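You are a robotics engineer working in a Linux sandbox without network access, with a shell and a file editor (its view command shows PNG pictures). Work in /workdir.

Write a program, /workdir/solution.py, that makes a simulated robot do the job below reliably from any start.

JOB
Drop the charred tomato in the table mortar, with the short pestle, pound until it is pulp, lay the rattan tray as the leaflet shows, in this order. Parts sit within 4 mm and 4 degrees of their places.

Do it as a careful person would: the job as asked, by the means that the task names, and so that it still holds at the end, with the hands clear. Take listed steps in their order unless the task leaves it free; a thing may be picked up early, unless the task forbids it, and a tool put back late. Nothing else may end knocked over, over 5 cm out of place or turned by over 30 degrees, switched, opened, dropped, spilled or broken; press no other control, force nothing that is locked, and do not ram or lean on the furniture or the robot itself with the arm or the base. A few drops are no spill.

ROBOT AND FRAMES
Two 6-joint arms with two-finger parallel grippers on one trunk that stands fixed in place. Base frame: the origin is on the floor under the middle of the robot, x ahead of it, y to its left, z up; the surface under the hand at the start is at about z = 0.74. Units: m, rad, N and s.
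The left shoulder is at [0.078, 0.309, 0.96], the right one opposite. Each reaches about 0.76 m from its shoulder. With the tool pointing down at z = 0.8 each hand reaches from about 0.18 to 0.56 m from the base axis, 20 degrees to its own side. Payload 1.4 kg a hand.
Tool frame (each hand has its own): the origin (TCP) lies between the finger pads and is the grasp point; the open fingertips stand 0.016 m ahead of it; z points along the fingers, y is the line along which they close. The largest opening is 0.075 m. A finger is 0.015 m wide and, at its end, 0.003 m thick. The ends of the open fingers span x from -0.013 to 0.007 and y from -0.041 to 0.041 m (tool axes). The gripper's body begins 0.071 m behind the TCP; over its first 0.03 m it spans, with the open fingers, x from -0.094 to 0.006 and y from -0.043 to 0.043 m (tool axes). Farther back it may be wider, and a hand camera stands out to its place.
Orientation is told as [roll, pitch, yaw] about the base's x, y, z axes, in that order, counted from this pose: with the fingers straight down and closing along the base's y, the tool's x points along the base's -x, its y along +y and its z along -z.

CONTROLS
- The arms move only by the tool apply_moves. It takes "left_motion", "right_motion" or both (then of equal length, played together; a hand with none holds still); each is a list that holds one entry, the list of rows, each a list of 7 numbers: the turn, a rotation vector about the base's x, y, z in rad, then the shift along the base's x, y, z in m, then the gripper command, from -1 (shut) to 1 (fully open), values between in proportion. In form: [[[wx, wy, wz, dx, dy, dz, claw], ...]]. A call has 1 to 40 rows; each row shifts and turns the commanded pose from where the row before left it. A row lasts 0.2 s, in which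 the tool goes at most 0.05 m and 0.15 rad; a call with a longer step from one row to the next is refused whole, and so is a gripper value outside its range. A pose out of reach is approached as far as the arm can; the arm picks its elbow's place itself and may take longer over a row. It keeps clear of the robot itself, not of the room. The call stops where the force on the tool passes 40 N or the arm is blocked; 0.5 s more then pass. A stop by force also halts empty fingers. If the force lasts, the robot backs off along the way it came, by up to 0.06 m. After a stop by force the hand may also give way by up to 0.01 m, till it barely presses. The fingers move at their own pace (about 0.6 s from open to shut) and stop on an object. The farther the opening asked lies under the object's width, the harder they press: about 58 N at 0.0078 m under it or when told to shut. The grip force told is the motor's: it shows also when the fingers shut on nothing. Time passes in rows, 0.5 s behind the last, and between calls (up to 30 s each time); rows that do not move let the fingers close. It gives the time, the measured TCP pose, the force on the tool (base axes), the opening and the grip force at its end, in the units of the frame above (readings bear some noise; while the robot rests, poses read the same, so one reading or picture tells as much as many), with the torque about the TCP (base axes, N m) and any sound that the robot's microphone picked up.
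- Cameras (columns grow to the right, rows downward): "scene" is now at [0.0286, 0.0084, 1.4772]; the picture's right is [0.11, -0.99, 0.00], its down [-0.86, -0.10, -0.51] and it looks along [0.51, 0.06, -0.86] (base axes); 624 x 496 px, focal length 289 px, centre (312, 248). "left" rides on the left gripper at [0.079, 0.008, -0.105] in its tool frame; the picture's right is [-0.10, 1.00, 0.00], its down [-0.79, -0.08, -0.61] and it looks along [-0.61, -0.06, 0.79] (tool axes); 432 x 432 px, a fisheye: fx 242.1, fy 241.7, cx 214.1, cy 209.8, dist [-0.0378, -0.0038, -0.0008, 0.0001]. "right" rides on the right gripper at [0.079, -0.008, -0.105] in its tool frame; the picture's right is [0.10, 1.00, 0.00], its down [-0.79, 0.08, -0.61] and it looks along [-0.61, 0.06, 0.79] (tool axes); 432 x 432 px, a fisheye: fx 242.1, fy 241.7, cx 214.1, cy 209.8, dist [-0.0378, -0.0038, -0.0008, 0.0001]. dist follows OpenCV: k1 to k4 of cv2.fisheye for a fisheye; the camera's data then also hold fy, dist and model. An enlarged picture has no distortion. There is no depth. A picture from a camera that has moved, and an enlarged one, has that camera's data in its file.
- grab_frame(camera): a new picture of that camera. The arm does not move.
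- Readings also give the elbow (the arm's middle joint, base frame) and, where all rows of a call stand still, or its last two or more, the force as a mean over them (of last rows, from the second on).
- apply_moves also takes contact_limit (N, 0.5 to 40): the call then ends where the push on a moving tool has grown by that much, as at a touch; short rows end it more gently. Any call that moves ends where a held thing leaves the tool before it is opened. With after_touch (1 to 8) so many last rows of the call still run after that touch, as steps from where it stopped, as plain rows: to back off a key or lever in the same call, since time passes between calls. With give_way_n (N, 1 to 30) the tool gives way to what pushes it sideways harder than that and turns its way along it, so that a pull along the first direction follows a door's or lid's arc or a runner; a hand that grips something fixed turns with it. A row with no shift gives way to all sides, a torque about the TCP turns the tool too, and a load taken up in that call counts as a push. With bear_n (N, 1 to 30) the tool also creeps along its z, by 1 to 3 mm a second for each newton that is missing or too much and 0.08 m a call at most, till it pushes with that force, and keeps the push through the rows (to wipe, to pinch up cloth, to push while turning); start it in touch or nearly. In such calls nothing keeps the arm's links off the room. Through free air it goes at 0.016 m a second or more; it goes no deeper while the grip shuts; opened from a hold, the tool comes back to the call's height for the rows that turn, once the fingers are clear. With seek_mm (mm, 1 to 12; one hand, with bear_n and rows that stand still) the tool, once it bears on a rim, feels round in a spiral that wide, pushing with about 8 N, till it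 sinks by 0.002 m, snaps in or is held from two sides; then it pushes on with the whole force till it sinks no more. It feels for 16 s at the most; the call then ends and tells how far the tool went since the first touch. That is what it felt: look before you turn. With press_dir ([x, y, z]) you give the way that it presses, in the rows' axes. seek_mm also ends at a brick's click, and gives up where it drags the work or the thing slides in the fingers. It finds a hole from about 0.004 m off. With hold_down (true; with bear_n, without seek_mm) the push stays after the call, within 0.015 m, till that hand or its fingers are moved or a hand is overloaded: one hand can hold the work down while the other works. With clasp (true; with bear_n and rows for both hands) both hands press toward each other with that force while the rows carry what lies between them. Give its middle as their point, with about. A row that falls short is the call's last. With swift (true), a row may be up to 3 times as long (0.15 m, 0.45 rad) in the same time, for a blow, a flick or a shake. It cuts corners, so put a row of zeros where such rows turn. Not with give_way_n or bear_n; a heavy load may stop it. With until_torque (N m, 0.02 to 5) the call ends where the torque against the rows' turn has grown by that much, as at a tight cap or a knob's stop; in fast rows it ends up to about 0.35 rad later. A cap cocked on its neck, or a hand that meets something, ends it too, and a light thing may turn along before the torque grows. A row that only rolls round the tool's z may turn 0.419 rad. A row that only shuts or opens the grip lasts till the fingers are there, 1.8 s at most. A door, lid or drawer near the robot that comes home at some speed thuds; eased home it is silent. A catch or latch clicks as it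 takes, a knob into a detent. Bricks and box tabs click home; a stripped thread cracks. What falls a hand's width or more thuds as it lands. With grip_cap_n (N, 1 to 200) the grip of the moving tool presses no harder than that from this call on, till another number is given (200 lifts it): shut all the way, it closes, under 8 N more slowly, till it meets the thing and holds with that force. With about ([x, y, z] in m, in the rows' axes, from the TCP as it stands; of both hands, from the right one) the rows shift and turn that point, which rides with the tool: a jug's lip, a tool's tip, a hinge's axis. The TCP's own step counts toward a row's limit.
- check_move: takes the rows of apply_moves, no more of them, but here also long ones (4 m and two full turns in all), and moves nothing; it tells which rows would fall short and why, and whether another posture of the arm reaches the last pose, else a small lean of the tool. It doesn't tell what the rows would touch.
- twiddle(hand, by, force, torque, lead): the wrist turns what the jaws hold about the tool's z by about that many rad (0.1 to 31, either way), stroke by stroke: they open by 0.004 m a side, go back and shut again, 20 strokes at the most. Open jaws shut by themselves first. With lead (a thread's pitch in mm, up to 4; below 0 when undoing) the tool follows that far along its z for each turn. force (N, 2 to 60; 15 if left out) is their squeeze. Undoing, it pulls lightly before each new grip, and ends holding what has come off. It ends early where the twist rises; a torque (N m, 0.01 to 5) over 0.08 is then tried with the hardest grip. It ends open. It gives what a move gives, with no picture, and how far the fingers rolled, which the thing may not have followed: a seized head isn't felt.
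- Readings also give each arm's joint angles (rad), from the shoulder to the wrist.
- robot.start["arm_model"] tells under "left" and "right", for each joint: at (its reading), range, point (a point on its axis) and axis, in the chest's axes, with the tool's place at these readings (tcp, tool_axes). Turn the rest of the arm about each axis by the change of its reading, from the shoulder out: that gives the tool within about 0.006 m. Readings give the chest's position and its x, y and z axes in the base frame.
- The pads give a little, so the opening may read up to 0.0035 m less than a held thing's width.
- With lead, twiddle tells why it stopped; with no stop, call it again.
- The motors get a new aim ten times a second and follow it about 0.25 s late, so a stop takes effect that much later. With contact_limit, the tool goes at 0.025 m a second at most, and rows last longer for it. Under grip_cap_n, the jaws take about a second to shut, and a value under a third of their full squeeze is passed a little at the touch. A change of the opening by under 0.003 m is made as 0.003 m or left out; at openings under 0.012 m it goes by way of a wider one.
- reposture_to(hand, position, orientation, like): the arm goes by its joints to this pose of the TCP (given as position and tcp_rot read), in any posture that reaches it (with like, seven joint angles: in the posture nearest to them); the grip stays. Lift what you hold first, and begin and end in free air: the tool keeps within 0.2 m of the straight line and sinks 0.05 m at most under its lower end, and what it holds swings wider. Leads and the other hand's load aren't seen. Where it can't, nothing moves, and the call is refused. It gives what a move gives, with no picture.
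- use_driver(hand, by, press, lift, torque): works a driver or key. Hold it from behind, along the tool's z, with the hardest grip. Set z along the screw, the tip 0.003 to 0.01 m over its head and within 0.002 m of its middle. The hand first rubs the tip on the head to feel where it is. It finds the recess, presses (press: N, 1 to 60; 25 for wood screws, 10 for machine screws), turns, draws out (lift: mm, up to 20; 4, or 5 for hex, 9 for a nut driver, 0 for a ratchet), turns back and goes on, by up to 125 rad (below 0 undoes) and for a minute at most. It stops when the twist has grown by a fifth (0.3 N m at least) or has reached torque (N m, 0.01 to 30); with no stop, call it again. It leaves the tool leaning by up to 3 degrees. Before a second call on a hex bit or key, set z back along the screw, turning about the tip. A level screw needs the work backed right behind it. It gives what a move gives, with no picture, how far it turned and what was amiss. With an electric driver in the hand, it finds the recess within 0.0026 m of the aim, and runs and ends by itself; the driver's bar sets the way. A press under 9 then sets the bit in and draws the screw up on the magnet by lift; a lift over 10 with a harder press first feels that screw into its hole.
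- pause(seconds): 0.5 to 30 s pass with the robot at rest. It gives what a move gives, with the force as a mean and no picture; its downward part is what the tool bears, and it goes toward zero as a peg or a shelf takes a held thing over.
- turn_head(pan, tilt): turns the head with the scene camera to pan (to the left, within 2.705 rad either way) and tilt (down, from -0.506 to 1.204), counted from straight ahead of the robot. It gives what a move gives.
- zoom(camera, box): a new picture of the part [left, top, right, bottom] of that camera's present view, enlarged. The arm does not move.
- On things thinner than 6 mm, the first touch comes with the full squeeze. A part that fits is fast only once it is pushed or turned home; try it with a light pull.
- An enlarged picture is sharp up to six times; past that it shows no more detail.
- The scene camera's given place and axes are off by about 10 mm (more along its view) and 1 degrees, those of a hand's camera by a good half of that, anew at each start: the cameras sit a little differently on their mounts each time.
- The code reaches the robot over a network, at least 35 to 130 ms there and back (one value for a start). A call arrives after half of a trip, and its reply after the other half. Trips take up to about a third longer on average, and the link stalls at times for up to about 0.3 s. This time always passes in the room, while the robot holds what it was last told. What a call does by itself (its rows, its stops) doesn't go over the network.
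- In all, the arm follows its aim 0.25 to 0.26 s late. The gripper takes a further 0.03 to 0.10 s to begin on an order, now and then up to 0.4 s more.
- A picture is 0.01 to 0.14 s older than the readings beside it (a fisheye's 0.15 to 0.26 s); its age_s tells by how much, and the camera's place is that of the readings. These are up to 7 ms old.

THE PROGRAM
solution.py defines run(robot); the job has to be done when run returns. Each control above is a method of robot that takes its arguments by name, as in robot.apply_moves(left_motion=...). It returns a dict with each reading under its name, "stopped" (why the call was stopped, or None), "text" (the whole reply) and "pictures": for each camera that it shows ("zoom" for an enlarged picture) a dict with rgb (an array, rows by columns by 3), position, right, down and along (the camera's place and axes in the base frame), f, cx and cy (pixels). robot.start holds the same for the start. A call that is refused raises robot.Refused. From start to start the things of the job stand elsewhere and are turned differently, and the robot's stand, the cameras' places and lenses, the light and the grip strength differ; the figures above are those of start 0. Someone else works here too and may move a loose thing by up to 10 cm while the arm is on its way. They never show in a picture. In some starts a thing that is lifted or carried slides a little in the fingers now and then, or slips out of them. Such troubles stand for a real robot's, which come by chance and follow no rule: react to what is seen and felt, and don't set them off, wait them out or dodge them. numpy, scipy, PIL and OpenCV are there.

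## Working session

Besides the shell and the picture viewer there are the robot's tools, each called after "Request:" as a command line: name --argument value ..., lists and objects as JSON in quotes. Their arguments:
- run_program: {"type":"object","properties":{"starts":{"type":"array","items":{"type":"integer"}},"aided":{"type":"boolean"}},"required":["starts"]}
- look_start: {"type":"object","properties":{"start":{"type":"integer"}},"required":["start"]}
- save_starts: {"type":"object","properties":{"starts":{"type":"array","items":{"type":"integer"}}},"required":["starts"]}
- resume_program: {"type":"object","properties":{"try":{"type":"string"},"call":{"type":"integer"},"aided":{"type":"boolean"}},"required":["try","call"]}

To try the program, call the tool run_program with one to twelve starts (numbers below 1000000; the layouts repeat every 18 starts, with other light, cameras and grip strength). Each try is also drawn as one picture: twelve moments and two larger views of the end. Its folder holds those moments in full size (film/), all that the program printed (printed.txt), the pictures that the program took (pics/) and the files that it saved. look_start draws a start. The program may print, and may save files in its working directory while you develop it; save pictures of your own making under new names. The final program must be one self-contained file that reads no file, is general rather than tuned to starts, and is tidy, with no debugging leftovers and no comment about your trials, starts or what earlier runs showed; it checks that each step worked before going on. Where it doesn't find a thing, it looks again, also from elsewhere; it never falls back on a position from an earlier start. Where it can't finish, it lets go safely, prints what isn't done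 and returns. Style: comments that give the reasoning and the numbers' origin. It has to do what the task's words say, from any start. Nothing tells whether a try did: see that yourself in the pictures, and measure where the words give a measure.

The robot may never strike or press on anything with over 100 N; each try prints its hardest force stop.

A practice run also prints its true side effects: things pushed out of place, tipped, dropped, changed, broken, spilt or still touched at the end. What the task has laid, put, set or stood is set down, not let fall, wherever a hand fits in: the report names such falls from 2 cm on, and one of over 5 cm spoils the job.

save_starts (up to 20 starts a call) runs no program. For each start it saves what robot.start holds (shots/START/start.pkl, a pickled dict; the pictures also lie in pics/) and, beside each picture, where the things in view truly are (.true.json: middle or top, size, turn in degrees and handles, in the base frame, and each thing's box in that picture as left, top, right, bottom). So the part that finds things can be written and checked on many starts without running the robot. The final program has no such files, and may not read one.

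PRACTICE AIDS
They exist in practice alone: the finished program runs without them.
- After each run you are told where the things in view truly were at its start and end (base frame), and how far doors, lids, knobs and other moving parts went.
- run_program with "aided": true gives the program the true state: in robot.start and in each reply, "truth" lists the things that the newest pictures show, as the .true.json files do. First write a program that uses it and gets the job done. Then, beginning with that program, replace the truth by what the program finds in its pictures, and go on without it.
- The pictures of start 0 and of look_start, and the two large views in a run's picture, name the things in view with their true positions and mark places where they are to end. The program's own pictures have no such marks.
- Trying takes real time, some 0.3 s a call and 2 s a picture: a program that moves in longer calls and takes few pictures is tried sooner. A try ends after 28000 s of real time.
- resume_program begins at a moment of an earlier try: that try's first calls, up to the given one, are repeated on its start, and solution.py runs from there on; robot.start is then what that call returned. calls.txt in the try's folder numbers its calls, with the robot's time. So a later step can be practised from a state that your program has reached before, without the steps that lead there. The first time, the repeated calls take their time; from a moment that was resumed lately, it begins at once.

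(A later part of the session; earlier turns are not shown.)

View /tmp/a.png

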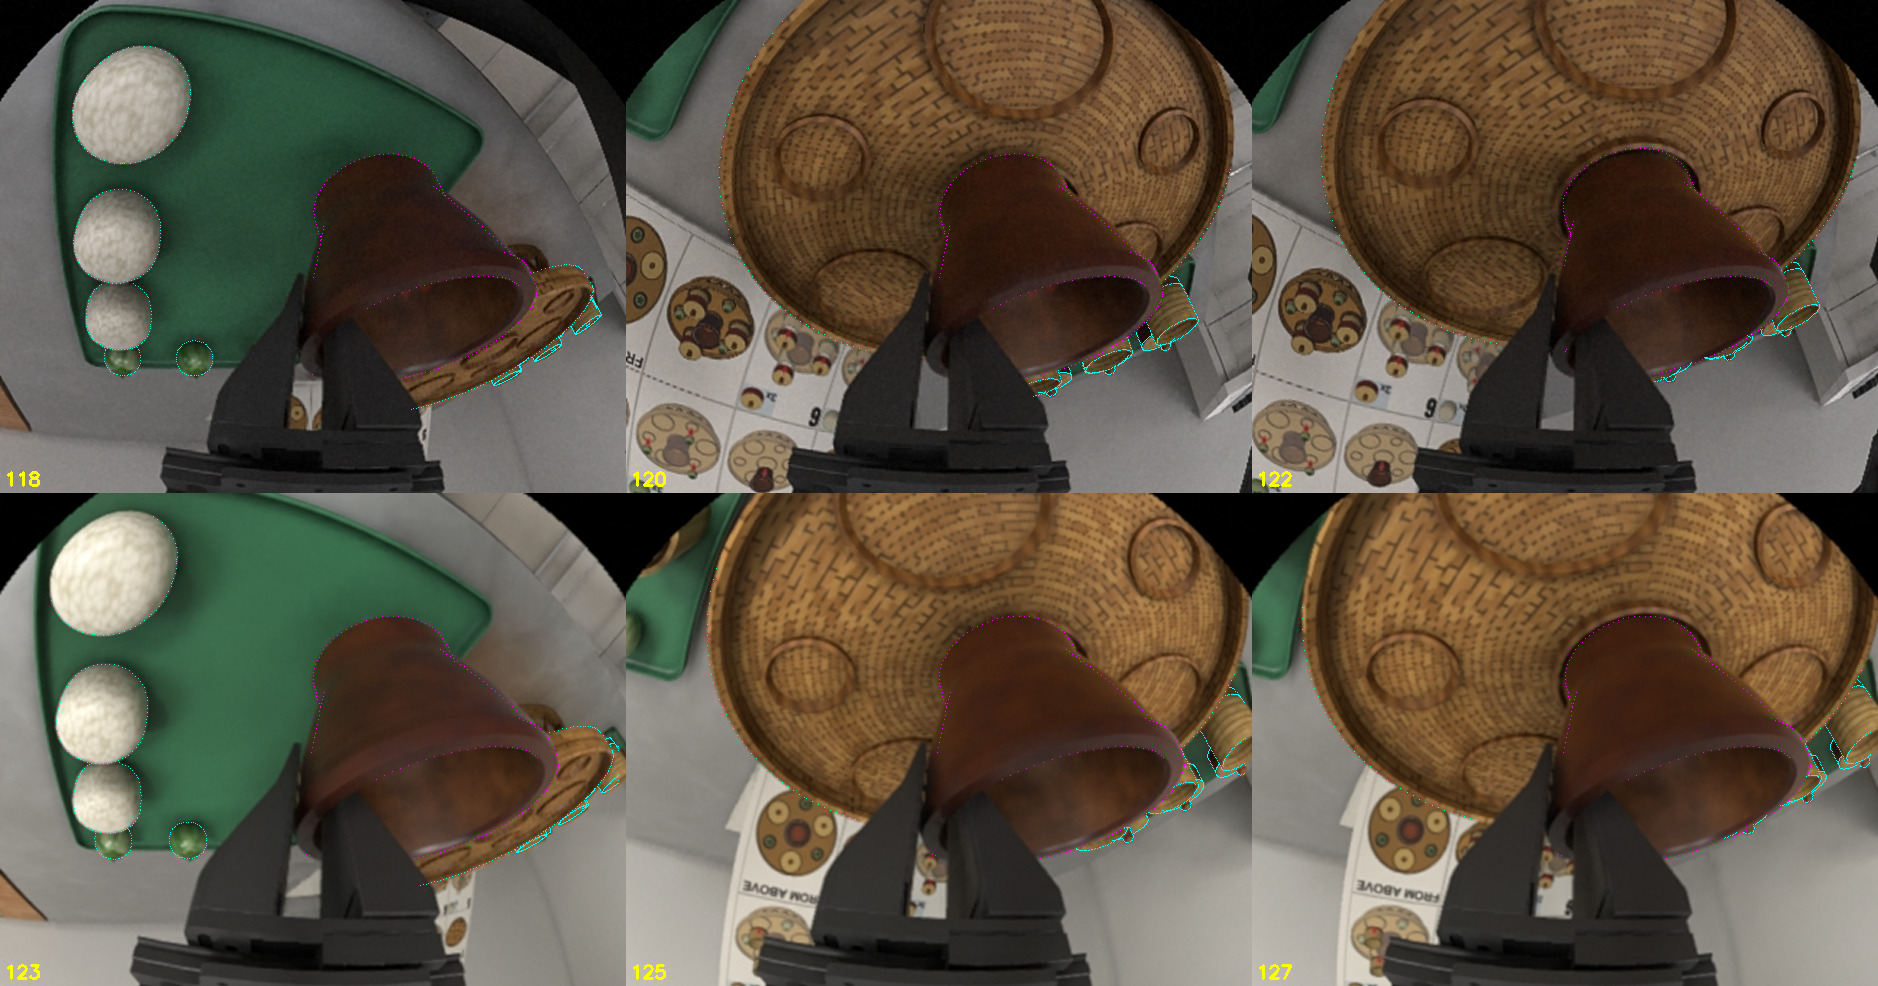

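```bash
cd /workdir/dev; ls; wc -l src/*; cat src/70_arm*
```

```text
D.pkl
SC.pkl
a.png
all2.sh
arm.py
arm2.py
arm3.py
b.png
b2.py
ba.py
ba2.py
balls.py
build.py
chk.py
col.py
dims.py
e1.py
ed.py
ev.py
fing.py
fr.py
h1.py
h2.py
h3.py
hand.pkl
kin.py
m0.png
m1.png
m2.png
mont.py
poses.pkl
poses2.pkl
q1.py
q2.py
raw.py
ring.py
ring2.py
rp.py
rs.py
show.py
slides.py
smoke.py
sol.py
src
src_v1
src_v2
src_v3
src_v4
survey.py
t1.py
t10.py
t11.py
t12.py
t13.py
t14.py
t15.py
t16.py
t17.py
t18.py
t19.py
t2.py
t2d.py
t3.py
t4.py
t5.py
t6.py
t7.py
t8.py
t9.py
tools.py
vis.py
weave.py
wrap.py
x1.py
x2.py
x3.py
x4.py
zero.py
   23 src/00_head.py
  129 src/10_kin.py
  207 src/20_shapes.py
   88 src/30_view.py
  235 src/40_fit.py
  217 src/50_table.py
  105 src/60_gripper.py
  358 src/70_arm.py
  280 src/80_handling.py
  270 src/90_job.py
 1912 total
# ---------------------------------------------------------------------------------------------
# An arm: where its tool truly is, and how to get it somewhere
# ---------------------------------------------------------------------------------------------

# What lies between the readings and the true pose: the joints' zeros (6), their give per N m
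# (6), shift and tilt of the shoulder (6), shift and turn of the tool (6).  Usual value and spread.
USUAL_ERRORS = np.r_[np.zeros(6), 0, 0.0007, 0.001, 0.003, 0, 0, np.zeros(12)]
ERROR_SPREAD = np.r_[[0.04] * 6, [0.001] * 6, [0.015] * 3, [0.012] * 3, [0.002] * 3, [0.007] * 3]
PLAY = doubt(0.8 * MM, 0.8 * MM, 0.003, 0.003)  # backlash, which no fixed model explains
NO_LEFTOVER = np.zeros(3), np.eye(3)
SAG = 0.012     # at long reach, friction may leave the tool this much lower than elsewhere


class Arm:
    def __init__(self, robot, table, hand):
        self.robot, self.table, self.hand = robot, table, hand
        self.reading = robot.start
        self.aim = p, axes = self.read_pose()
        self.opening = FULL_OPENING
        picture = robot.start["pictures"][hand]
        self.cast = colour_cast(picture["rgb"])
        view = View(picture, self.cast)
        self.mount = (view.p - p) @ axes, axes.T @ view.axes
        self.forget()
        self.load = self.hold = None    # the thing held, and its pose in the tool frame
        self.origin = None              # the place it was taken from, and the tool's axes there
        self.free_trail = np.zeros(6)   # of the joints, when they last bore no weight to speak of
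        self.lifted = None              # the hand picture from when the load had just been lifted
        self.regrips = 5                # how often a load that has slid may yet be taken anew
        self.tried = []                 # poses in which a pick went wrong

    # --- where the tool is ---

    def forget(self):
        self.errors, self.sightings, self.calibrated = USUAL_ERRORS, [], False
        self.leftover = NO_LEFTOVER     # of the last sighting, beyond the model

    def read(self, name):
        return np.array(self.reading[f"{self.hand}_{name}"])

    def read_pose(self):
        roll, pitch, yaw = self.read("tcp_rot")
        return self.read("position"), turn("z", yaw) @ turn("y", pitch) @ turn("x", roll) @ DOWN

    def joints(self):
        return inverse(self.hand, *self.read_pose())

    def trail(self):
        return inverse(self.hand, *self.aim) - self.joints()

    def modelled_pose(self, q, errors):
        zeros, give, stand, tool = errors.reshape(4, 6)
        p, axes = forward(self.hand, q + zeros + give * gravity_torque(self.hand, q))[:2]
        p = p + apply(axes, tool[:3]) - shoulder(self.hand)
        return (shoulder(self.hand) + stand[:3] + apply(rot(stand[3:]), p),
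                rot(stand[3:]) @ axes @ rot(tool[3:]))

    def pose(self):
        """The tool's true position and axes."""
        p, axes = self.modelled_pose(self.joints(), self.errors)
        return p + self.leftover[0], self.leftover[1] @ axes

    def solve(self, p, axes):
        """The joint readings at which the tool truly has this pose."""
        zeros, give, stand, tool = self.errors.reshape(4, 6)
        axes = rot(-stand[3:]) @ self.leftover[1].T @ axes @ rot(-tool[3:])
        p = apply(rot(-stand[3:]), p - self.leftover[0] - stand[:3] - shoulder(self.hand))
        q = inverse(self.hand, p + shoulder(self.hand) - apply(axes, tool[:3]), axes) - zeros
        return q - give * gravity_torque(self.hand, q)

    def obstacles(self):
        return [t for t in self.table.things if t is not self.load]

    def take_up(self, thing):
        p, axes = self.pose()
        self.load, self.hold = thing, Thing(thing.kind, (thing.p - p) @ axes, axes.T @ thing.axes)

    def holds_load(self):
        return self.load is not None and self.read("grip_width") > 0.3 * GRASPS[self.load.kind].width

    def follow_load(self):
        if self.load is not None:
            p, axes = self.pose()
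            self.load.p, self.load.axes = p + axes @ self.hold.p, axes @ self.hold.axes

    # --- looking ---

    def picture(self):
        """A hand picture, posed in the tool frame."""
        view = View(self.robot.grab_frame(camera=self.hand)["pictures"][self.hand], self.cast)
        view.p, view.axes = self.mount
        return view

    def locate(self, view, q):
        """Finds the tool's true pose in its picture, taken at these joint readings."""
        def tool_pose():
            seen = view.axes @ self.mount[1].T
            return view.p - seen @ self.mount[0], seen

        p, axes = self.modelled_pose(q, self.errors)
        p, axes = p + self.leftover[0], self.leftover[1] @ axes
        view.p, view.axes = p + axes @ self.mount[0], axes @ self.mount[1]
        if not self.calibrated:
            marks = self.table.weave.marks(view, self.table.things, 0.05)
            if marks is None:
                return
            fit([view], {}, reaches=(20, 6, 3), camera=(p, doubt(0.05, 0.05, 0.25, 0.25)), marks=marks)
        marks = self.table.weave.marks(view, self.table.things, 6 * MM)
        nearby = {t.copy(): KNOWN for t in self.obstacles()
                  if t.kind != "tomato" and norm(t.middle - view.p) < 0.35 + t.size}
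        hiding = [t for t in self.table.things if t is self.load or t.kind == "tomato"]
        spread = fit([view], nearby, hiding, (10, 5, 3, 2), (tool_pose()[0], 1.5 * PLAY), marks)
        p, axes = tool_pose()
        # The mortar's weight bends the arm in a way that the model leaves out.
        if self.load is None or self.load.kind != "mortar":
            weight = np.linalg.inv(np.linalg.cholesky(spread + np.diag(PLAY ** 2)))
            self.sightings.append((q, p, axes, weight))
            self.refit()
        modelled = self.modelled_pose(q, self.errors)
        self.leftover = p - modelled[0], axes @ modelled[1].T
        self.follow_load()

    def refit(self):
        q, seen_p, seen_axes, weights = map(np.array, zip(*self.sightings))

        def misfit(errors):
            p, axes = self.modelled_pose(q, errors)
            twist = np.cross(axes, seen_axes, axis=1).sum(2) / 2
            off = apply(weights, np.hstack([seen_p - p, twist])).ravel()
            return np.r_[off / (1 + (off / 3) ** 2) ** 0.25, (errors - USUAL_ERRORS) / ERROR_SPREAD]

        self.errors = least_squares(misfit, self.errors, x_scale=ERROR_SPREAD, ftol=1e-4).x

    def glance(self):
        """Takes a hand picture, and from it the pose of the tool."""
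        view = self.picture()
        mask_gripper(view, self.read("grip_width"))
        self.locate(view, self.joints())
        return view

    def look(self, fresh=False):
        """The same, and how the load lies in the fingers."""
        view = self.glance()
        if self.load is not None:
            self.check_hold(view, fresh)
        return view

    def check_hold(self, view, fresh):
        """Fits the load from several guesses.  The bolder a guess, the better it has to fit.

        A fresh grip always shifts the load a little, and may tip it.  Later it seldom slides, so
        the old pose is preferred, except to the fit of a round part, whose outline is plain.
        """
        mask_rings(view, self.table.tray)
        load, others, (p, axes) = self.load, self.obstacles(), self.pose()
        lean, untipped = 0.002 if load.kind in ROUND else 0.1, np.zeros(3)
        near, far = doubt(1.5 * MM, 3 * MM, lean, lean), doubt(0.01, 0.01, lean, lean)
        guesses = [(0.04, untipped, near, (4, 3, 2)), (0, untipped, near, (16, 10, 6, 3, 2)),
                   (-0.12, untipped, far, (16, 10, 6, 3, 2))]
        if load.kind not in ROUND and fresh:
            guesses += [(0, tip * axis, near, (10, 6, 3, 2)) for axis in axes.T[:2] for tip in (lean, -lean)]
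        if not fresh:
            guesses += [(-0.04 if load.kind in ROUND else 0.2, untipped, near, ())]
        fits = {}
        for favour, tip, spread, reaches in guesses:
            held = Thing(load.kind, p + rot(tip) @ (load.p - p), rot(tip) @ load.axes)
            held.held_at = p
            fit([view], {held: spread}, others, reaches)
            fits[held] = support(view, held, others) + favour
        best = max(fits, key=fits.get)
        load.p, load.axes = best.p, best.axes
        self.take_up(load)

    def calibrate(self):
        """Looks at the weave from several sides, high enough for the readings' errors not to matter."""
        tray, shots = self.table.tray.p, []
        toward = np.arctan2(*(tray - shoulder(self.hand))[1::-1])
        for back, swing, tilt in ((0.05, 0, 0.25), (0.09, 0.9, 0.3), (0.12, 0, 0.55), (0.09, -0.7, 0.3)):
            axes = tool_axes(toward + swing, tilt)
            self.travel(self.within_reach(tray + 0.22 * UP - back * heading(toward), axes), axes)
            shots.append((self.picture(), self.joints()))
        self.mount = find_mount([view for view, _ in shots], self.read("grip_width"))
        for view, q in shots:
            view.p, view.axes = self.mount
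            mask_gripper(view, self.read("grip_width"))
            self.locate(view, q)
        if len(self.sightings) < 3:
            raise Setback(f"the {self.hand} hand's camera does not find the tray's weave")
        self.calibrated = True

    # --- moving ---

    def play(self, rows, **options):
        """Runs rows of (turn, shift) at the present opening.  Rows that are too long are split."""
        claw, limit = 2 * self.opening / FULL_OPENING - 1, 3 if options.get("swift") else 1
        parts = [int(max(norm(row[:3]) / 0.148, norm(row[3:]) / 0.049) / limit) + 1 for row in rows]
        rows = [[*map(float, row / n), float(claw)] for row, n in zip(rows, parts) for _ in range(n)]
        for first in range(0, len(rows), 40):
            motion = rows[first:first + 40]
            self.reading = self.robot.apply_moves(**{f"{self.hand}_motion": [motion]}, **options)
            for row in motion:
                self.aim = self.aim[0] + row[3:6], rot(row[:3]) @ self.aim[1]
            self.follow_load()
            # After a stop or a shortfall the robot counts on from where the tool has got to.
            if self.reading["stopped"] or "out of reach" in self.reading["text"]:
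                self.aim = self.read_pose()
                raise Setback(self.reading["stopped"] or f"the {self.hand} arm fell short")
        if self.load is not None and not self.holds_load():
            raise Setback(f"the {self.load.kind} is not between the fingers")

    def follow(self, path, rest=1, **options):
        """Aims the joints along a path."""
        rows, (p, axes) = [], self.aim
        for next_p, next_axes in zip(*forward(self.hand, path)[:2]):
            rows.append(np.r_[rotvec(next_axes @ axes.T), next_p - p])
            p, axes = next_p, next_axes
        self.play(rows + [np.zeros(6)] * rest, **options)

    def nudge(self, shift, twist=np.zeros(3), **options):
        self.play([np.r_[twist, shift], np.zeros(6)], **options)

    def grip(self, opening, rows=3, **options):
        self.opening = opening
        self.play([np.zeros(6)] * rows, **options)

    def within_reach(self, p, axes):
        """The positions, each drawn toward the shoulder as far as the joints need."""
        inward = unit((shoulder(self.hand) - p) * [1, 1, 0])
        options = p + np.multiply.outer(np.arange(0, 0.2, 0.002), inward)
        q = self.solve(options, axes)
        reached = (q[..., 2] > JOINT_MIN[2]) & (q[..., 3] < JOINT_MAX[3])
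        return p + 0.002 * reached.argmax(0)[..., None] * inward

    def route(self, start, goal):
        """A joint path up, across and down that leaves good room, and the room all along it."""
        centres, radii, _ = gripper_spheres(max(self.opening, self.read("grip_width")))
        wanted = 3 * SAG
        if self.load is not None:
            skin = self.hold.p + self.hold.shape.skin(200) @ self.hold.axes.T
            centres, radii = np.vstack([centres, skin]), np.r_[radii, np.zeros(len(skin))]
            wanted += SAG * (self.load.kind == "mortar")
        best, least = None, np.inf
        for bow, height in lattice((0, 0.08, -0.08, 0.16, -0.16),
                                   np.arange(min(start[0][2], goal[0][2], 1.05), 1.06, 0.015)):
            cost = 10 * height + 5 * abs(bow)
            if cost > least:
                continue
            raised = [(np.r_[p[:2], max(p[2], height)], axes) for p, axes in (start, goal)]
            legs = leg(start, raised[0]), leg(*raised, bow), leg(raised[1], goal)
            p, axes = (np.concatenate(part) for part in zip(*legs))
            # Behind the tray stands the leaflet, so no detour leads out that way.
            if p[:, 0].max() > max(start[0][0], goal[0][0], self.table.tray.p[0]) + 0.01:
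                continue
            p = self.within_reach(p, axes)
            path = self.solve(p, axes)
            room = (gaps(carried_along(centres, p, axes), self.obstacles()) - radii).min(1)
            cost += (np.maximum(0, 1 - room[1:] / wanted) ** 2 * norm(np.diff(p, axis=0))).sum() / 0.005
            if cost < least and all(r.min() > min(0, r[0]) - give for r, give in
                                    ((joint_room(path), 0.02), (room, MM))):
                best, least = (path, room), cost
        if best is None:
            raise Setback(f"the {self.hand} arm has no clear way")
        return best

    def travel(self, p, axes):
        """Goes to a pose in free air.  It slows down where room is scarce, since it cuts corners."""
        if self.load is None or self.load.kind != "mortar":
            self.leftover = NO_LEFTOVER
        path, room = self.route(self.pose(), (p, axes))
        self.follow(paced(self.hand, path, np.clip(0.7 * room[1:], 0.012, 0.04)), rest=2)

    def glide(self, p, axes, pace=0.015):
        """A straight move, aimed beyond the goal by as much as the joints now trail their aim."""
        self.follow(paced(self.hand, self.solve(*leg(self.pose(), (p, axes))), pace) + self.trail())

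    def settle(self, p, axes, across, up, point=np.zeros(3)):
        """Nudges the aim till a point of the tool frame is where this pose would have it.

        Every nudge scatters by 0.7 mm sideways and up to 3 mm in height.  So a small error is
        only partly made good, lest the arm hunt, and the tolerances widen by and by.  Tells
        how many nudges it took.
        """
        for count in range(12):
            now_p, now_axes = self.pose()
            off, twist = p + axes @ point - now_p - now_axes @ point, rotvec(axes @ now_axes.T)
            if max(norm(off[:2]) / across, abs(off[2]) / up, norm(twist) / 0.025) < 1 + count / 10:
                break
            off -= off.clip(-3 * MM, 3 * MM) * [0.15, 0.15, 0.4]
            self.nudge(off - np.cross(0.7 * twist, now_axes @ point), 0.7 * twist)
        return count

    def lower(self, goal):
        """Lowers the load's foot to goal, keeping it in line.  Tells how far above that it stops.

        The arm pushes with about 0.5 N for each millimetre that it lags, so it gives up at 6 N.
        """
        if self.load.kind != "mortar":
            self.free_trail = self.trail()
        lag = 0
        while (off := goal - self.load.p)[2] < -0.8 * MM and lag < 12 * MM:
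            step, before = min(6 * MM, 1.5 * MM - off[2]), self.load.p[2]
            self.nudge(np.r_[0.7 * off[:2], -step])
            lag += step - (before - self.load.p[2])
        return -off[2]

    def relax(self):
        """Takes the strain out of the arm but for a slight push down, or it would spring when freed."""
        p, axes = forward(self.hand, self.joints() + self.free_trail)[:2]
        row = np.r_[rotvec(axes @ self.aim[1].T), p - 2 * MM * UP - self.aim[0]]
        if norm(row[3:]) > 5 * MM:
            self.play([row / 3] * 3 + [np.zeros(6)])

    def rest_pose(self):
        """Beside the shoulder, out of the scene camera's view of the table; a load stays upright."""
        azimuth = 0.4 * SIDE[self.hand]
        axes = tool_axes(azimuth, 0.25) if self.load is None else swung(self.pose()[1], azimuth)
        return np.array([0.25, 0.46 * SIDE[self.hand], 1.03 if self.load is None else 0.98]), axes

    def park(self):
        if norm(self.pose()[0] - self.rest_pose()[0]) > 0.04:
            self.travel(*self.rest_pose())


def azimuth_of(axes):
    return np.arctan2(-axes[0, 1], axes[1, 1])


def swung(axes, azimuth):
    """The tool's axes turned about the vertical to this azimuth."""
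    return turn("z", azimuth - azimuth_of(axes)) @ axes


def leg(start, goal, bow=0.0):
    """Poses about a centimetre apart from start to goal, on a line that bulges sideways by bow.

    The turn about the vertical goes by the front, as the wrist must, even if that is longer.
    """
    shift, swing = goal[0] - start[0], azimuth_of(goal[1]) - azimuth_of(start[1])
    rest = rotvec(turn("z", -swing) @ goal[1] @ start[1].T)
    shares = np.linspace(0, 1, 2 + int(max(norm(shift) / 0.012, np.hypot(swing, norm(rest)) / 0.06)))
    bulge = np.outer(np.sin(np.pi * shares), bow * unit(np.cross(UP, shift)))
    return (start[0] + np.outer(shares, shift) + bulge,
            np.array([turn("z", s * swing) @ rot(s * rest) @ start[1] for s in shares]))


def paced(hand, path, pace):
    """A joint path cut into rows, eased at both ends, in which the tool goes at most pace.

    A nearly straight elbow lags far behind the other joints unless it is moved slowly.
    """
    steps, bend = abs(np.diff(path, axis=0)), np.maximum(path[1:, 2] - STRAIGHT_ELBOW, 0.2)
    rows = np.max([norm(np.diff(forward(hand, path)[0], axis=0)) / pace, steps.max(1) / 0.12,
                   steps[:, 2] / (0.15 * bend)], axis=0)
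    clock = np.r_[0, np.cumsum(rows + 1e-9)]
    ticks = np.cumsum(np.r_[0.4, np.ones(int(clock[-1] + 0.2)), 0.4])
    return np.column_stack([np.interp(ticks / ticks[-1], clock / clock[-1], q) for q in path.T])
```

```bash
cd /workdir/dev; cat src/80_handling.py src/90_job.py
```

```text
# ---------------------------------------------------------------------------------------------
# Picking and placing
# ---------------------------------------------------------------------------------------------

class Grasp:
    """How a part is held.  Given in mm, N and degrees."""

    def __init__(self, height, ahead, width, force, tilt, entry, wall=0, flare=0):
        self.height = height * MM   # of the gripped point over the part's foot
        self.pad = np.array([ahead / 3 - 3, 0, ahead]) * MM  # where that point lies between the fingers
        self.width = width * MM     # of the part there
        self.force = force
        self.tilt = np.radians(tilt)    # of the tool, where reach leaves a choice
        self.entry = entry * MM     # depth of the ring or vessel that the part goes into
        self.wall = wall * MM       # vessels too wide for the jaws are held by the wall, this far out
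        self.flare = np.radians(flare)  # of that wall
        self.opening = self.width + (24 if flare else 18) * MM


# Soft food dents from 7 N on, and the jaws overshoot a light squeeze a little.
GRASPS = {
    "tomato": Grasp(17, 5, 48, 5, 15, entry=66),
    "pestle": Grasp(108, 0, 23, 200, 10, entry=40),
    "mortar": Grasp(68, 0, 10, 200, 22, entry=8, wall=47.1, flare=16.7),
    "aubergine": Grasp(19, 9, 38, 15, 20, entry=6),
    "basket": Grasp(59, -1, 5, 25, 22, entry=6, wall=36.1),
    "rice ball": Grasp(27, 12, 54, 4, 15, entry=55),
    "lid": Grasp(47.5, 6, 19, 30, 20, entry=28),
}
TILTS = np.radians(np.arange(0, 64, 3))
SWINGS = np.radians(np.arange(-96, 97, 6))
HOVER = 0.014   # over the thing or its place, for the look before the last stretch


def way_out(axes):
    """The steepest way up along the pads, which lean with a flared wall."""
    return UP - axes[..., 1] * axes[..., 2:, 1]


def stance_cost(arm, p, axes, opening, obstacles, rise):
    """What speaks against each tool pose and the way out of it; inf where it won't do."""
    axes = axes[..., None, :, :]
    p = p[..., None, :] + np.linspace(0, rise, 3 if rise else 1)[:, None] * way_out(axes)
    slack = joint_room(arm.solve(p, axes)).min(-1)
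    cost, usable = np.full(slack.shape, np.inf), slack > 0.04
    if usable.any():
        centres, radii, wanted = gripper_spheres(opening)
        swept = carried_along(centres, p[usable], axes[usable])
        room = ((gaps(swept, obstacles) - radii) / wanted).min(1)
        tightest = np.array([room[:, wanted < 6 * MM].min(1), room[:, wanted > 6 * MM].min(1)])
        cost[usable] = np.where(tightest.min(0) > 0.3, (np.maximum(0, 2 - tightest) ** 2).sum(0), np.inf)
    return cost + np.maximum(0, 1 - slack / 0.25) ** 2


def bearing(arm, point):
    return np.arctan2(*(point - shoulder(arm.hand))[1::-1])


def grasp_poses(arm, kind, foot):
    """Tool poses that hold a part standing at foot: by tilt, by side of the wall, by swing."""
    grasp = GRASPS[kind]
    tilt, side, swing = np.meshgrid(TILTS, (1, -1) if grasp.wall else (0,), SWINGS, indexing="ij")
    azimuth = bearing(arm, foot) + swing
    axes = tool_axes(azimuth, tilt, -side * grasp.flare)
    spot = foot + grasp.height * UP + (side * grasp.wall)[..., None] * heading(azimuth + np.pi / 2)
    return spot - apply(axes, grasp.pad), axes


def pick_rise(kind):
    """From the grip up to where the fingertips are clear of the part."""
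    grasp = GRASPS[kind]
    return SHAPES[kind].height - grasp.height + 0.016 - grasp.pad[2] + HOVER


def release_opening(kind):
    """In a basket there is room only to ease the jaws off a rice ball."""
    return GRASPS[kind].opening - (15 if kind == "rice ball" else 12 if kind == "tomato" else 6) * MM


def place_costs(arm, kind, p, axes, obstacles):
    """Costs of letting go in these poses, and how far over its seat the part must stay.

    Only a round part is ever let go above its seat, and only where the fingers fit no deeper.
    """
    rise, opening = GRASPS[kind].entry + HOVER, release_opening(kind)
    gap = np.zeros(p.shape[:-1])
    if kind not in ROUND:
        return stance_cost(arm, p, axes, opening, obstacles, rise) + 0.2 * SWINGS ** 2, gap
    highest = 0.006 if kind == "aubergine" else 0.034
    way_in = stance_cost(arm, p + highest * UP, axes, opening, obstacles, rise - highest)
    best, going = np.full(gap.shape, np.inf), np.isfinite(way_in)
    for height in np.arange(0, highest + MM, 2 * MM)[::-1]:
        cost = np.full(gap.shape, np.inf)
        cost[going] = stance_cost(arm, p[going] + height * UP, axes[going], opening, obstacles, 0)
        cost += way_in + height / (3 * MM)
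        gap[cost < best] = height
        best, going = np.minimum(best, cost), np.isfinite(cost)
    return best + 0.2 * SWINGS ** 2, gap


def plan(arm, things, place):
    """The cheapest way to bring one of the things to place: (cost, thing, grasp pose).

    A part has to stand upright at both ends, so the tool has the same tilt at both.
    """
    kind, best = things[0].kind, (np.inf, None, None)
    grasp = GRASPS[kind]
    around = [t for t in arm.table.things if t not in things or norm(t.p - place) > t.size]
    placing = place_costs(arm, kind, *grasp_poses(arm, kind, place), around)[0].min(2, keepdims=True)
    for thing in things if np.isfinite(placing).any() else ():
        p, axes = grasp_poses(arm, kind, thing.p)
        p, axes = thing.p + (p - thing.p) @ upright(thing.axes[:, 2]), upright(thing.axes[:, 2]).T @ axes
        cost = stance_cost(arm, p, axes, grasp.opening, arm.table.things, pick_rise(kind))
        cost += placing + 0.2 * SWINGS ** 2 + 2 * (TILTS[:, None, None] - grasp.tilt) ** 2
        sight_line = carried_along(np.outer([0.3, 0.5, 0.7], CAMERA), p, axes)
        cost += gaps(sight_line, [t for t in arm.table.things if t is not thing]).min(-1) < 5 * MM
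        for tried_p, tried_axes in arm.tried:
            cost += 2 * np.exp(-(norm(p - tried_p) / 0.03) ** 2 - (norm(norm(axes - tried_axes)) / 0.4) ** 2)
        k = np.unravel_index(cost.argmin(), cost.shape)
        if cost[k] < best[0]:
            best = cost[k], thing, (p[k], axes[k])
    return best


def upright(axis):
    """The least turn that sets this axis vertical."""
    return rot(unit(np.cross(axis, UP)) * np.arccos(np.clip(axis[2], -1, 1)))


def sight(arm, thing):
    """Looks for the thing where it is believed to be, corrects that belief, and gives the view."""
    table, near = arm.table, np.arange(-0.012, 0.0121, 0.002)
    others = [t for t in table.things if t is not thing]
    for _ in range(2):
        view = arm.look()
        if (thing is None or mostly_hidden(view, thing, others)
                or (thing is table.tray and table.weave.marks(view, table.things, 3 * MM))):
            return view
        found = [thing.copy()]
        fit([view], {found[0]: doubt(3 * MM, 0.5 * MM, 0.02)}, others, (4, 2))
        found += candidates(view, thing.kind, thing.p + lattice(near, near, [0]), others,
                            doubt(0.01, 0.5 * MM, 0.02), thing.axes, count=1)
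        # Chance fits reach a likeness of 0.6, but hardly just where the thing is expected.
        scores = [likeness(view, t, others) - 0.3 * (norm(t.middle - thing.middle) > 4 * MM) for t in found]
        if max(scores) > 0.35:
            if thing is not table.tray:
                thing.p = thing.p + (found[np.argmax(scores)].middle - thing.middle) * [1, 1, 0]
            return view
        arm.grip(arm.opening)
    raise Setback(f"the {thing.kind} is not where it was")


def drift(arm, view):
    """By how many pixels the load's mottles have shifted in the hand camera since it was lifted."""
    pixels = view.project(arm.load.middle) + 25 * heading(np.arange(12) * np.pi / 6)[:, :2]
    before, now = (np.uint8(128 + 2000 * (v.tones - blur(v.tones, 3))[..., 0].clip(-0.06, 0.06))
                   for v in (arm.lifted, view))
    found = cv2.calcOpticalFlowPyrLK(before, now, np.float32(pixels), None, maxLevel=0)[0]
    return np.median(norm(found - pixels))


def pick(arm, thing, pose):
    grasp, offset, axes = GRASPS[thing.kind], pose[0] - thing.p, pose[1]
    above = offset + pick_rise(thing.kind) * way_out(axes)
    arm.tried.append(pose)
    arm.opening = grasp.opening
    arm.travel(thing.p + above + SAG / 2 * UP, axes)
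    sight(arm, thing)
    arm.settle(thing.p + above, axes, 3 * MM, SAG)
    arm.glide(thing.p + offset, axes)
    arm.look()
    arm.settle(thing.p + offset, axes, MM, 1.3 * MM)
    arm.origin = Place(None, arm.table.footing(thing.kind, thing.p)), axes
    arm.free_trail = arm.trail()
    arm.take_up(thing)
    arm.grip(0, rows=8, grip_cap_n=grasp.force)
    if abs(arm.read("grip_width") - grasp.width + MM) > 3 * MM + 0.2 * grasp.width:
        let_go(arm)
        raise Setback(f"the fingers missed the {thing.kind}")
    p, axes = arm.pose()
    arm.glide(p + pick_rise(thing.kind) * UP, axes)
    arm.lifted = arm.look(fresh=True)
    arm.tried.clear()


def holding_pose(arm, foot, axes):
    """The tool pose nearest to these axes at which the load stands upright at foot."""
    axes = upright(axes @ arm.hold.axes[:, 2]) @ axes
    return foot - axes @ arm.hold.p, axes


def placing_stance(arm, place):
    """The best tool axes for setting the load down as it now lies in the hand, and the gap left."""
    axes = swung(holding_pose(arm, place, arm.pose()[1])[1], bearing(arm, place) + SWINGS)
    cost, gap = place_costs(arm, arm.load.kind, place - apply(axes, arm.hold.p), axes, arm.obstacles())
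    if not np.isfinite(cost.min()):
        raise Setback(f"the {arm.load.kind} cannot be set down as it is held")
    return axes[cost.argmin()], gap[cost.argmin()]


def put(arm, place, axes=None):
    """Sets the load down.  It is lined up just over the rim, so that the last stretch is short."""
    thing, entry, gap = arm.load, GRASPS[arm.load.kind].entry, 0
    exact = 4 * MM if thing.kind == "tomato" or place.vessel is None else MM
    cramped = thing.kind == "rice ball" and place.vessel is not None
    if axes is None:
        axes, gap = placing_stance(arm, place.p)
    arm.travel(*holding_pose(arm, place.p + (entry + HOVER + SAG) * UP, axes))
    view = sight(arm, place.vessel)
    # The fingers fit no deeper into a basket than to leave a rice ball 2 to 3 cm to fall.  If it
    # falls askew it skips aside, by about 1 mm for each degree, and a degree is about a pixel.
    if cramped and arm.regrips and drift(arm, view) > 0.8:
        arm.regrips -= 1
        raise Setback("the rice ball has slid in the fingers")
    # If it catches on the rim, the pictures were a little off: it then tries round the place.
    for shift in [np.zeros(3)] * 2 + list(1.5 * MM * heading(np.radians([0, 180, 90, 270]))):
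        gate = shift + (entry + 7 * MM) * UP
        arm.glide(*holding_pose(arm, place.p + gate, axes))
        sight(arm, place.vessel)
        arm.settle(*holding_pose(arm, place.p + gate, axes), exact, 4 * MM, arm.hold.p)
        if arm.lower(place.p + shift + (gap and gap + 4 * MM) * UP) < 3 * MM + exact:
            break
        arm.relax()
    else:
        raise Setback(f"the {thing.kind} does not go into its place")
    if gap:
        # Backlash shifts the tool unread as it moves, so it looks again till no move is needed.
        for _ in range(3):
            arm.glance()
            pose = holding_pose(arm, place.p + gap * UP, axes)
            if arm.settle(*pose, 0.8 * exact, 1.5 * exact, arm.hold.p) == 0:
                break
    else:
        arm.relax()
    let_go(arm, cramped)
    thing.p, thing.axes = np.r_[thing.p[:2], place.p[2]], np.eye(3)


def pound(arm, mortar):
    """Strikes, harder by and by, till the pestle goes down to the floor where the tomato was."""
    floor = Place(mortar, SEATS["tomato"][1] * UP)
    axes = placing_stance(arm, floor.p + 0.03 * UP)[0]
    arm.travel(*holding_pose(arm, mortar.p + (mortar.shape.height + HOVER + SAG) * UP, axes))
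    left = SHAPES["tomato"].height
    for blow in range(30):
        if blow % 3 == 0:
            sight(arm, mortar)
        stroke = min(0.035 + 0.01 * (blow // 6), 0.065)
        raised = holding_pose(arm, floor.p + (max(left - 0.014, 0) + stroke) * UP, axes)
        arm.follow(paced(arm.hand, arm.solve(*leg(arm.pose(), raised)), 0.03))
        arm.settle(*raised, 3 * MM, 4 * MM, arm.hold.p)
        try:
            arm.nudge(-stroke * UP, swift=True)
            left = (arm.load.p - floor.p)[2]
        except Setback:
            arm.grip(0)     # a stop on force is no mishap here, so long as the pestle is still held
        if left < 6 * MM:
            break
    arm.glide(*holding_pose(arm, mortar.p + (mortar.shape.height + HOVER) * UP, axes))
    return left < 6 * MM


def let_go(arm, cramped=False):
    kind = arm.load.kind
    arm.load = arm.hold = None
    eased = arm.read("grip_width") + 4 * MM
    arm.grip(eased if cramped else max(release_opening(kind), eased + 2 * MM), rows=4)
    # Opened in a basket the fingers would wedge there and lift it, so they close again a little.
    # If they then still find the ball, they had no room to open, and try a little higher.
    for _ in range(4 if cramped else 0):
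        arm.grip(0.045, rows=5)
        if arm.read("grip_width") < 0.048:
            break
        arm.nudge(4 * MM * UP)
        arm.grip(release_opening(kind), rows=4)
    p, axes = arm.pose()
    above = p + max(pick_rise(kind), GRASPS[kind].entry) * way_out(axes)
    arm.glide(arm.within_reach(above, axes), axes)


# ---------------------------------------------------------------------------------------------
# The job
# ---------------------------------------------------------------------------------------------

# The steps in their order; from the mortar on they are the leaflet's.
STEPS = {"tomato": "the tomato in the mortar", "pulp": "the tomato pounded to pulp",
         "pestle": "the pestle back in its cup", "mortar": "the mortar in the tray's middle ring",
         "aubergine": "an aubergine in each small ring", "basket": "a basket in each large ring",
         "rice ball": "a rice ball in each basket", "lid": "a lid on each basket"}
TOLERANCE = 4 * MM
NEARBY = 0.015      # a part this near its place is in or on its vessel


class Job:
    def __init__(self, robot):
        self.robot, self.table = robot, Table(robot)
        self.arms = [Arm(robot, self.table, hand) for hand in SIDE]
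        self.whole_tomato, self.pulped = None, False
        self.settings = {}  # how often each part has been set into a place
        self.passed = set()  # the steps that have once been seen done

    # --- looking ---

    def prepare(self):
        for arm in self.arms:
            arm.forget()
            arm.park()
        self.table.survey()
        before = self.table.tray.p
        for arm in self.arms:
            arm.calibrate()
            arm.park()
        self.review()
        if norm(self.table.tray.p - before) > 2 * MM:
            raise Setback("the tray was moved while the arms were measured against it")
        self.scout()

    def review(self):
        for arm in self.arms:
            arm.park()
        self.table.review([arm.load for arm in self.arms])

    def scout(self):
        """The hands look for whatever the scene camera misses."""
        table = self.table
        for spot in [np.r_[mat.mean(0), TABLE] for mat in table.mats] + [table.tray.p]:
            arm = min(self.arms, key=lambda a: norm(shoulder(a.hand) - spot))
            if table.missing() and arm.load is None:
                axes = tool_axes(bearing(arm, spot), 0.3)
                arm.travel(arm.within_reach(spot + [-0.02, 0, 0.22], axes), axes)
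                table.search([arm.look()])
                arm.park()

    def unfilled(self, kind, allowed):
        """The places that lack a thing of this kind, and the things that are in no place."""
        things, empty = self.table.all(kind), []
        for place in self.table.places(kind):
            seated = [t for t in things if norm(t.p - place.p) < allowed(t) and t.lean < PERCHED]
            things = [t for t in things if t not in seated]
            empty += [] if seated else [place]
        return empty, things

    def leeway(self, thing):
        """How far off its place a part is left alone.

        Their rings leave mortar and baskets 3 mm of play, so these only have to stand in them.
        An aubergine has more play: it gets the tolerance less the scene camera's error of 1 mm.
        That widens with each setting, as one more would hardly do better, and once the step is
        passed.  Other parts are centred by their vessels or lie too deep in them to be taken
        again, and a filled basket has no room for a finger.
        """
        filled = any(norm((t.p - thing.p)[:2]) < NEARBY for t in self.table.all("rice ball"))
        if thing.kind not in RINGS or filled:
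            return NEARBY
        settings = 5 if thing.kind in self.passed else self.settings.get(thing, 1)
        return TOLERANCE + (-1 if thing.kind == "aubergine" else 0.5) * MM + 0.4 * MM * (settings - 1)

    def done(self, step, allowed=None):
        if step == "pulp" or (step == "tomato" and self.whole_tomato):
            return step == "tomato" or self.pulped
        return (len(self.table.places(step)) == STOCK[step]
                and not self.unfilled(step, allowed or self.leeway)[0])

    # --- carrying ---

    def is_free(self, thing, spots):
        """Whether the thing would have 15 mm to spare at each of these spots."""
        return np.all([(norm((spots - t.p)[..., :2]) > t.shape.radius + thing.shape.radius + 0.015)
                       | (t is self.table.tray) * (spots[..., 2] > TABLE + TRAY_FLOOR / 2)
                       for t in self.table.things if t is not thing], axis=0)

    def spare_places(self, thing, awkwardness):
        """A few free places for the thing off the tray, the least awkward first."""
        table, radius = self.table, min(thing.shape.radius, 0.04)   # the mortar's foot is no wider
        spots = table.ground(table.tray.p + lattice(np.arange(-0.3, 0.1, 0.01),
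                                                    np.arange(-0.5, 0.5, 0.01), [0]))
        # Between the mats there is sure to be table, but a mat's rim is no place to stand.
        between = cv2.convexHull(np.vstack(table.mats).astype(np.float32))[:, 0]
        spots = spots[(depth_within(between, spots) > radius) & self.is_free(thing, spots)
                      & (abs(table.inside_mats(spots)) > radius + 0.012)
                      & (spots[:, 2] < TABLE + TRAY_FLOOR / 2) & (norm(spots - thing.p) > 0.02)]
        chosen = []
        for spot in sorted(spots, key=awkwardness):
            if len(chosen) < 7 and all(norm(spot - other) > 0.05 for other in chosen):
                chosen.append(spot)
        return [Place(None, spot) for spot in chosen]

    def spare_rings(self, thing):
        rings = self.table.places(thing.kind) if thing.kind in RINGS else []
        return [ring for ring in rings if self.is_free(thing, ring.p)]

    def direct(self, things, place):
        """The cheaper arm's way to bring one of the things to place: its cost and its moves."""
        plans = [(*plan(arm, things, place.p)[:2], arm) for arm in self.arms]
        cost, thing, arm = min(plans, key=lambda option: option[0])
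        return cost, [(arm, thing, place)] if thing else []

    def roundabout(self, first, stop, things, place):
        """The same with one of the first things brought to a stop beforehand."""
        cost, moves = self.direct(first, stop)
        if moves:
            moved = moves[0][1]
            origin, moved.p = moved.p, stop.p
            more, rest = self.direct([moved] if moved in things else things, place)
            moved.p = origin
            cost, moves = cost + more + 2, moves + rest
        return cost, moves

    def moves(self, things, place):
        """The moves that bring one of the things to place.

        Where no arm does that well, the thing is set down on the way for the other arm.  Where
        it is hemmed in, a neighbour is set aside; not the pestle, which cannot stand by itself.
        """
        def out_of_reach(spot):
            return max(norm(spot - shoulder(hand)) for hand in SIDE)

        def clearance(spot):
            return min(norm(spot - t.p) for t in things)

        # A comfortable move costs under 3, and a tight vessel adds up to 11 to that.
        options, fair = [self.direct(things, place)], 3 + 11 * (things[0].kind in ("tomato", "rice ball"))
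        if options[0][0] > fair:
            stops = self.spare_rings(things[0]) + self.spare_places(things[0], out_of_reach)
            options += [self.roundabout(things, stop, things, place) for stop in stops]
        neighbours = [t for t in self.table.things
                      if t.kind in GRASPS and t.kind != "pestle" and t not in things]
        for other in sorted(neighbours, key=lambda t: clearance(t.p) - t.shape.radius)[:3]:
            if not any(np.isfinite(cost) for cost, _ in options):
                stops = self.spare_places(other, lambda spot: -clearance(spot))
                options += [self.roundabout([other], stop, things, place) for stop in stops]
        cost, moves = min(options, key=lambda option: option[0])
        if not np.isfinite(cost):
            raise Setback(f"no arm can bring the {things[0].kind} to its place")
        return moves

    def carry(self, things, place):
        for arm, thing, stop in self.moves(things, place):
            pose = plan(arm, [thing], stop.p)[2]
            if pose is None or thing in self.table.lost:
                raise Setback(f"the {thing.kind} cannot be taken over")
            pick(arm, thing, pose)
            put(arm, stop)
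            self.settings[thing] = self.settings.get(thing, 0) + (stop is place)
            self.review()

    # --- the steps ---

    def lay(self, kind):
        """Brings one thing of this kind to a place that lacks one."""
        empty, things = self.unfilled(kind, self.leeway)
        if not (empty and things):
            raise Setback(f"a {kind if empty else SEATS[kind][0]} is not to be seen")
        for place in empty:
            askew = [t for t in things if norm((t.p - place.p)[:2]) < 2 * t.shape.radius]
            if askew:
                return self.carry(askew, place)
        return self.carry(things, empty[0])

    def make_pulp(self):
        table = self.table
        if not all(table.all(kind) for kind in ("pestle", "mortar", "cup")):
            raise Setback("pestle, cup and mortar are not all to be seen")
        pestle, mortar = table.all("pestle")[0], table.all("mortar")[0]
        arm, (_, _, pose) = min(((arm, plan(arm, [pestle], mortar.p + 0.05 * UP)) for arm in self.arms),
                                key=lambda option: option[1][0])
        if pose is None:
            raise Setback("no arm can bring the pestle to the mortar")
        # From here on the tomato loses its shape, and only its colour is watched.
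        self.whole_tomato = self.whole_tomato or table.redness(mortar)
        table.things, table.stock["tomato"] = [t for t in table.things if t.kind != "tomato"], 0
        pick(arm, pestle, pose)
        arm.origin = table.places("pestle")[0], arm.origin[1]
        flattened = pound(arm, mortar)
        put(arm, *arm.origin)
        self.review()
        # Pulp is at least 2.5 times as bright as the charred skin and the shade beside it.
        self.pulped = flattened and table.redness(mortar) > 1.6 * self.whole_tomato

    def recover(self):
        """Frees the hands and finds out how things stand.  A load goes back where it came from."""
        for arm in self.arms:
            if arm.load is not None:
                try:
                    arm.grip(0, rows=8)
                except Setback:
                    self.table.lose(arm.load)
                    arm.load = arm.hold = None
        self.review()
        for arm in self.arms:
            if arm.load is not None:
                place, axes = arm.origin
                # Should this fail as well, the next attempt goes to a free place near by.
                for spare in self.spare_places(arm.load, lambda spot: abs(norm(spot - place.p) - 0.04))[:1]:
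                    arm.origin = spare, None
                if place.vessel is None and not self.is_free(arm.load, place.p):
                    place, axes = arm.origin
                put(arm, place, axes)
                self.review()
        self.scout()

    def insist(self, action, times=3):
        """Does something, anew after each setback; the last one is passed on."""
        for _ in range(times - 1):
            try:
                return action()
            except (Setback, self.robot.Refused) as setback:
                print(f"Trying again: {setback}.")
        return action()

    def work(self):
        """Takes the first step that the pictures do not show as done, till none is left."""
        self.insist(self.prepare)
        attempts = {step: 5 + 3 * STOCK.get(step, 0) for step in STEPS}
        while step := next((step for step in STEPS if not self.done(step)), None):
            if attempts[step] == 0:
                raise Setback("too many attempts at one step")
            attempts[step] -= 1
            self.passed.update(list(STEPS)[:list(STEPS).index(step)])
            try:
                self.make_pulp() if step == "pulp" else self.lay(step)
            except (Setback, self.robot.Refused) as setback:
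                print(f"Trying again: {setback}.")
                self.insist(self.recover)

    def withdraw(self):
        """Sets down whatever is still held, on whatever is beneath it, and clears the hands."""
        for arm in self.arms:
            if arm.holds_load():
                arm.travel(*holding_pose(arm, arm.origin[0].p + 0.1 * UP, arm.pose()[1]))
                arm.lower(self.table.ground(arm.load.p))
                let_go(arm)
            arm.load = arm.hold = None
            arm.park()

    def report(self):
        for step, text in STEPS.items():
            # A pestle has more play in its cup than the parts on the tray are allowed.
            if not self.done(step, lambda thing: NEARBY if thing.kind == "pestle" else TOLERANCE):
                print(f"Not done: {text}.")


def run(robot):
    job = Job(robot)
    for stage in (job.work, lambda: job.insist(job.withdraw)):
        try:
            stage()
        except (Setback, robot.Refused) as setback:
            print(f"Giving up: {setback}.")
    job.report()
```

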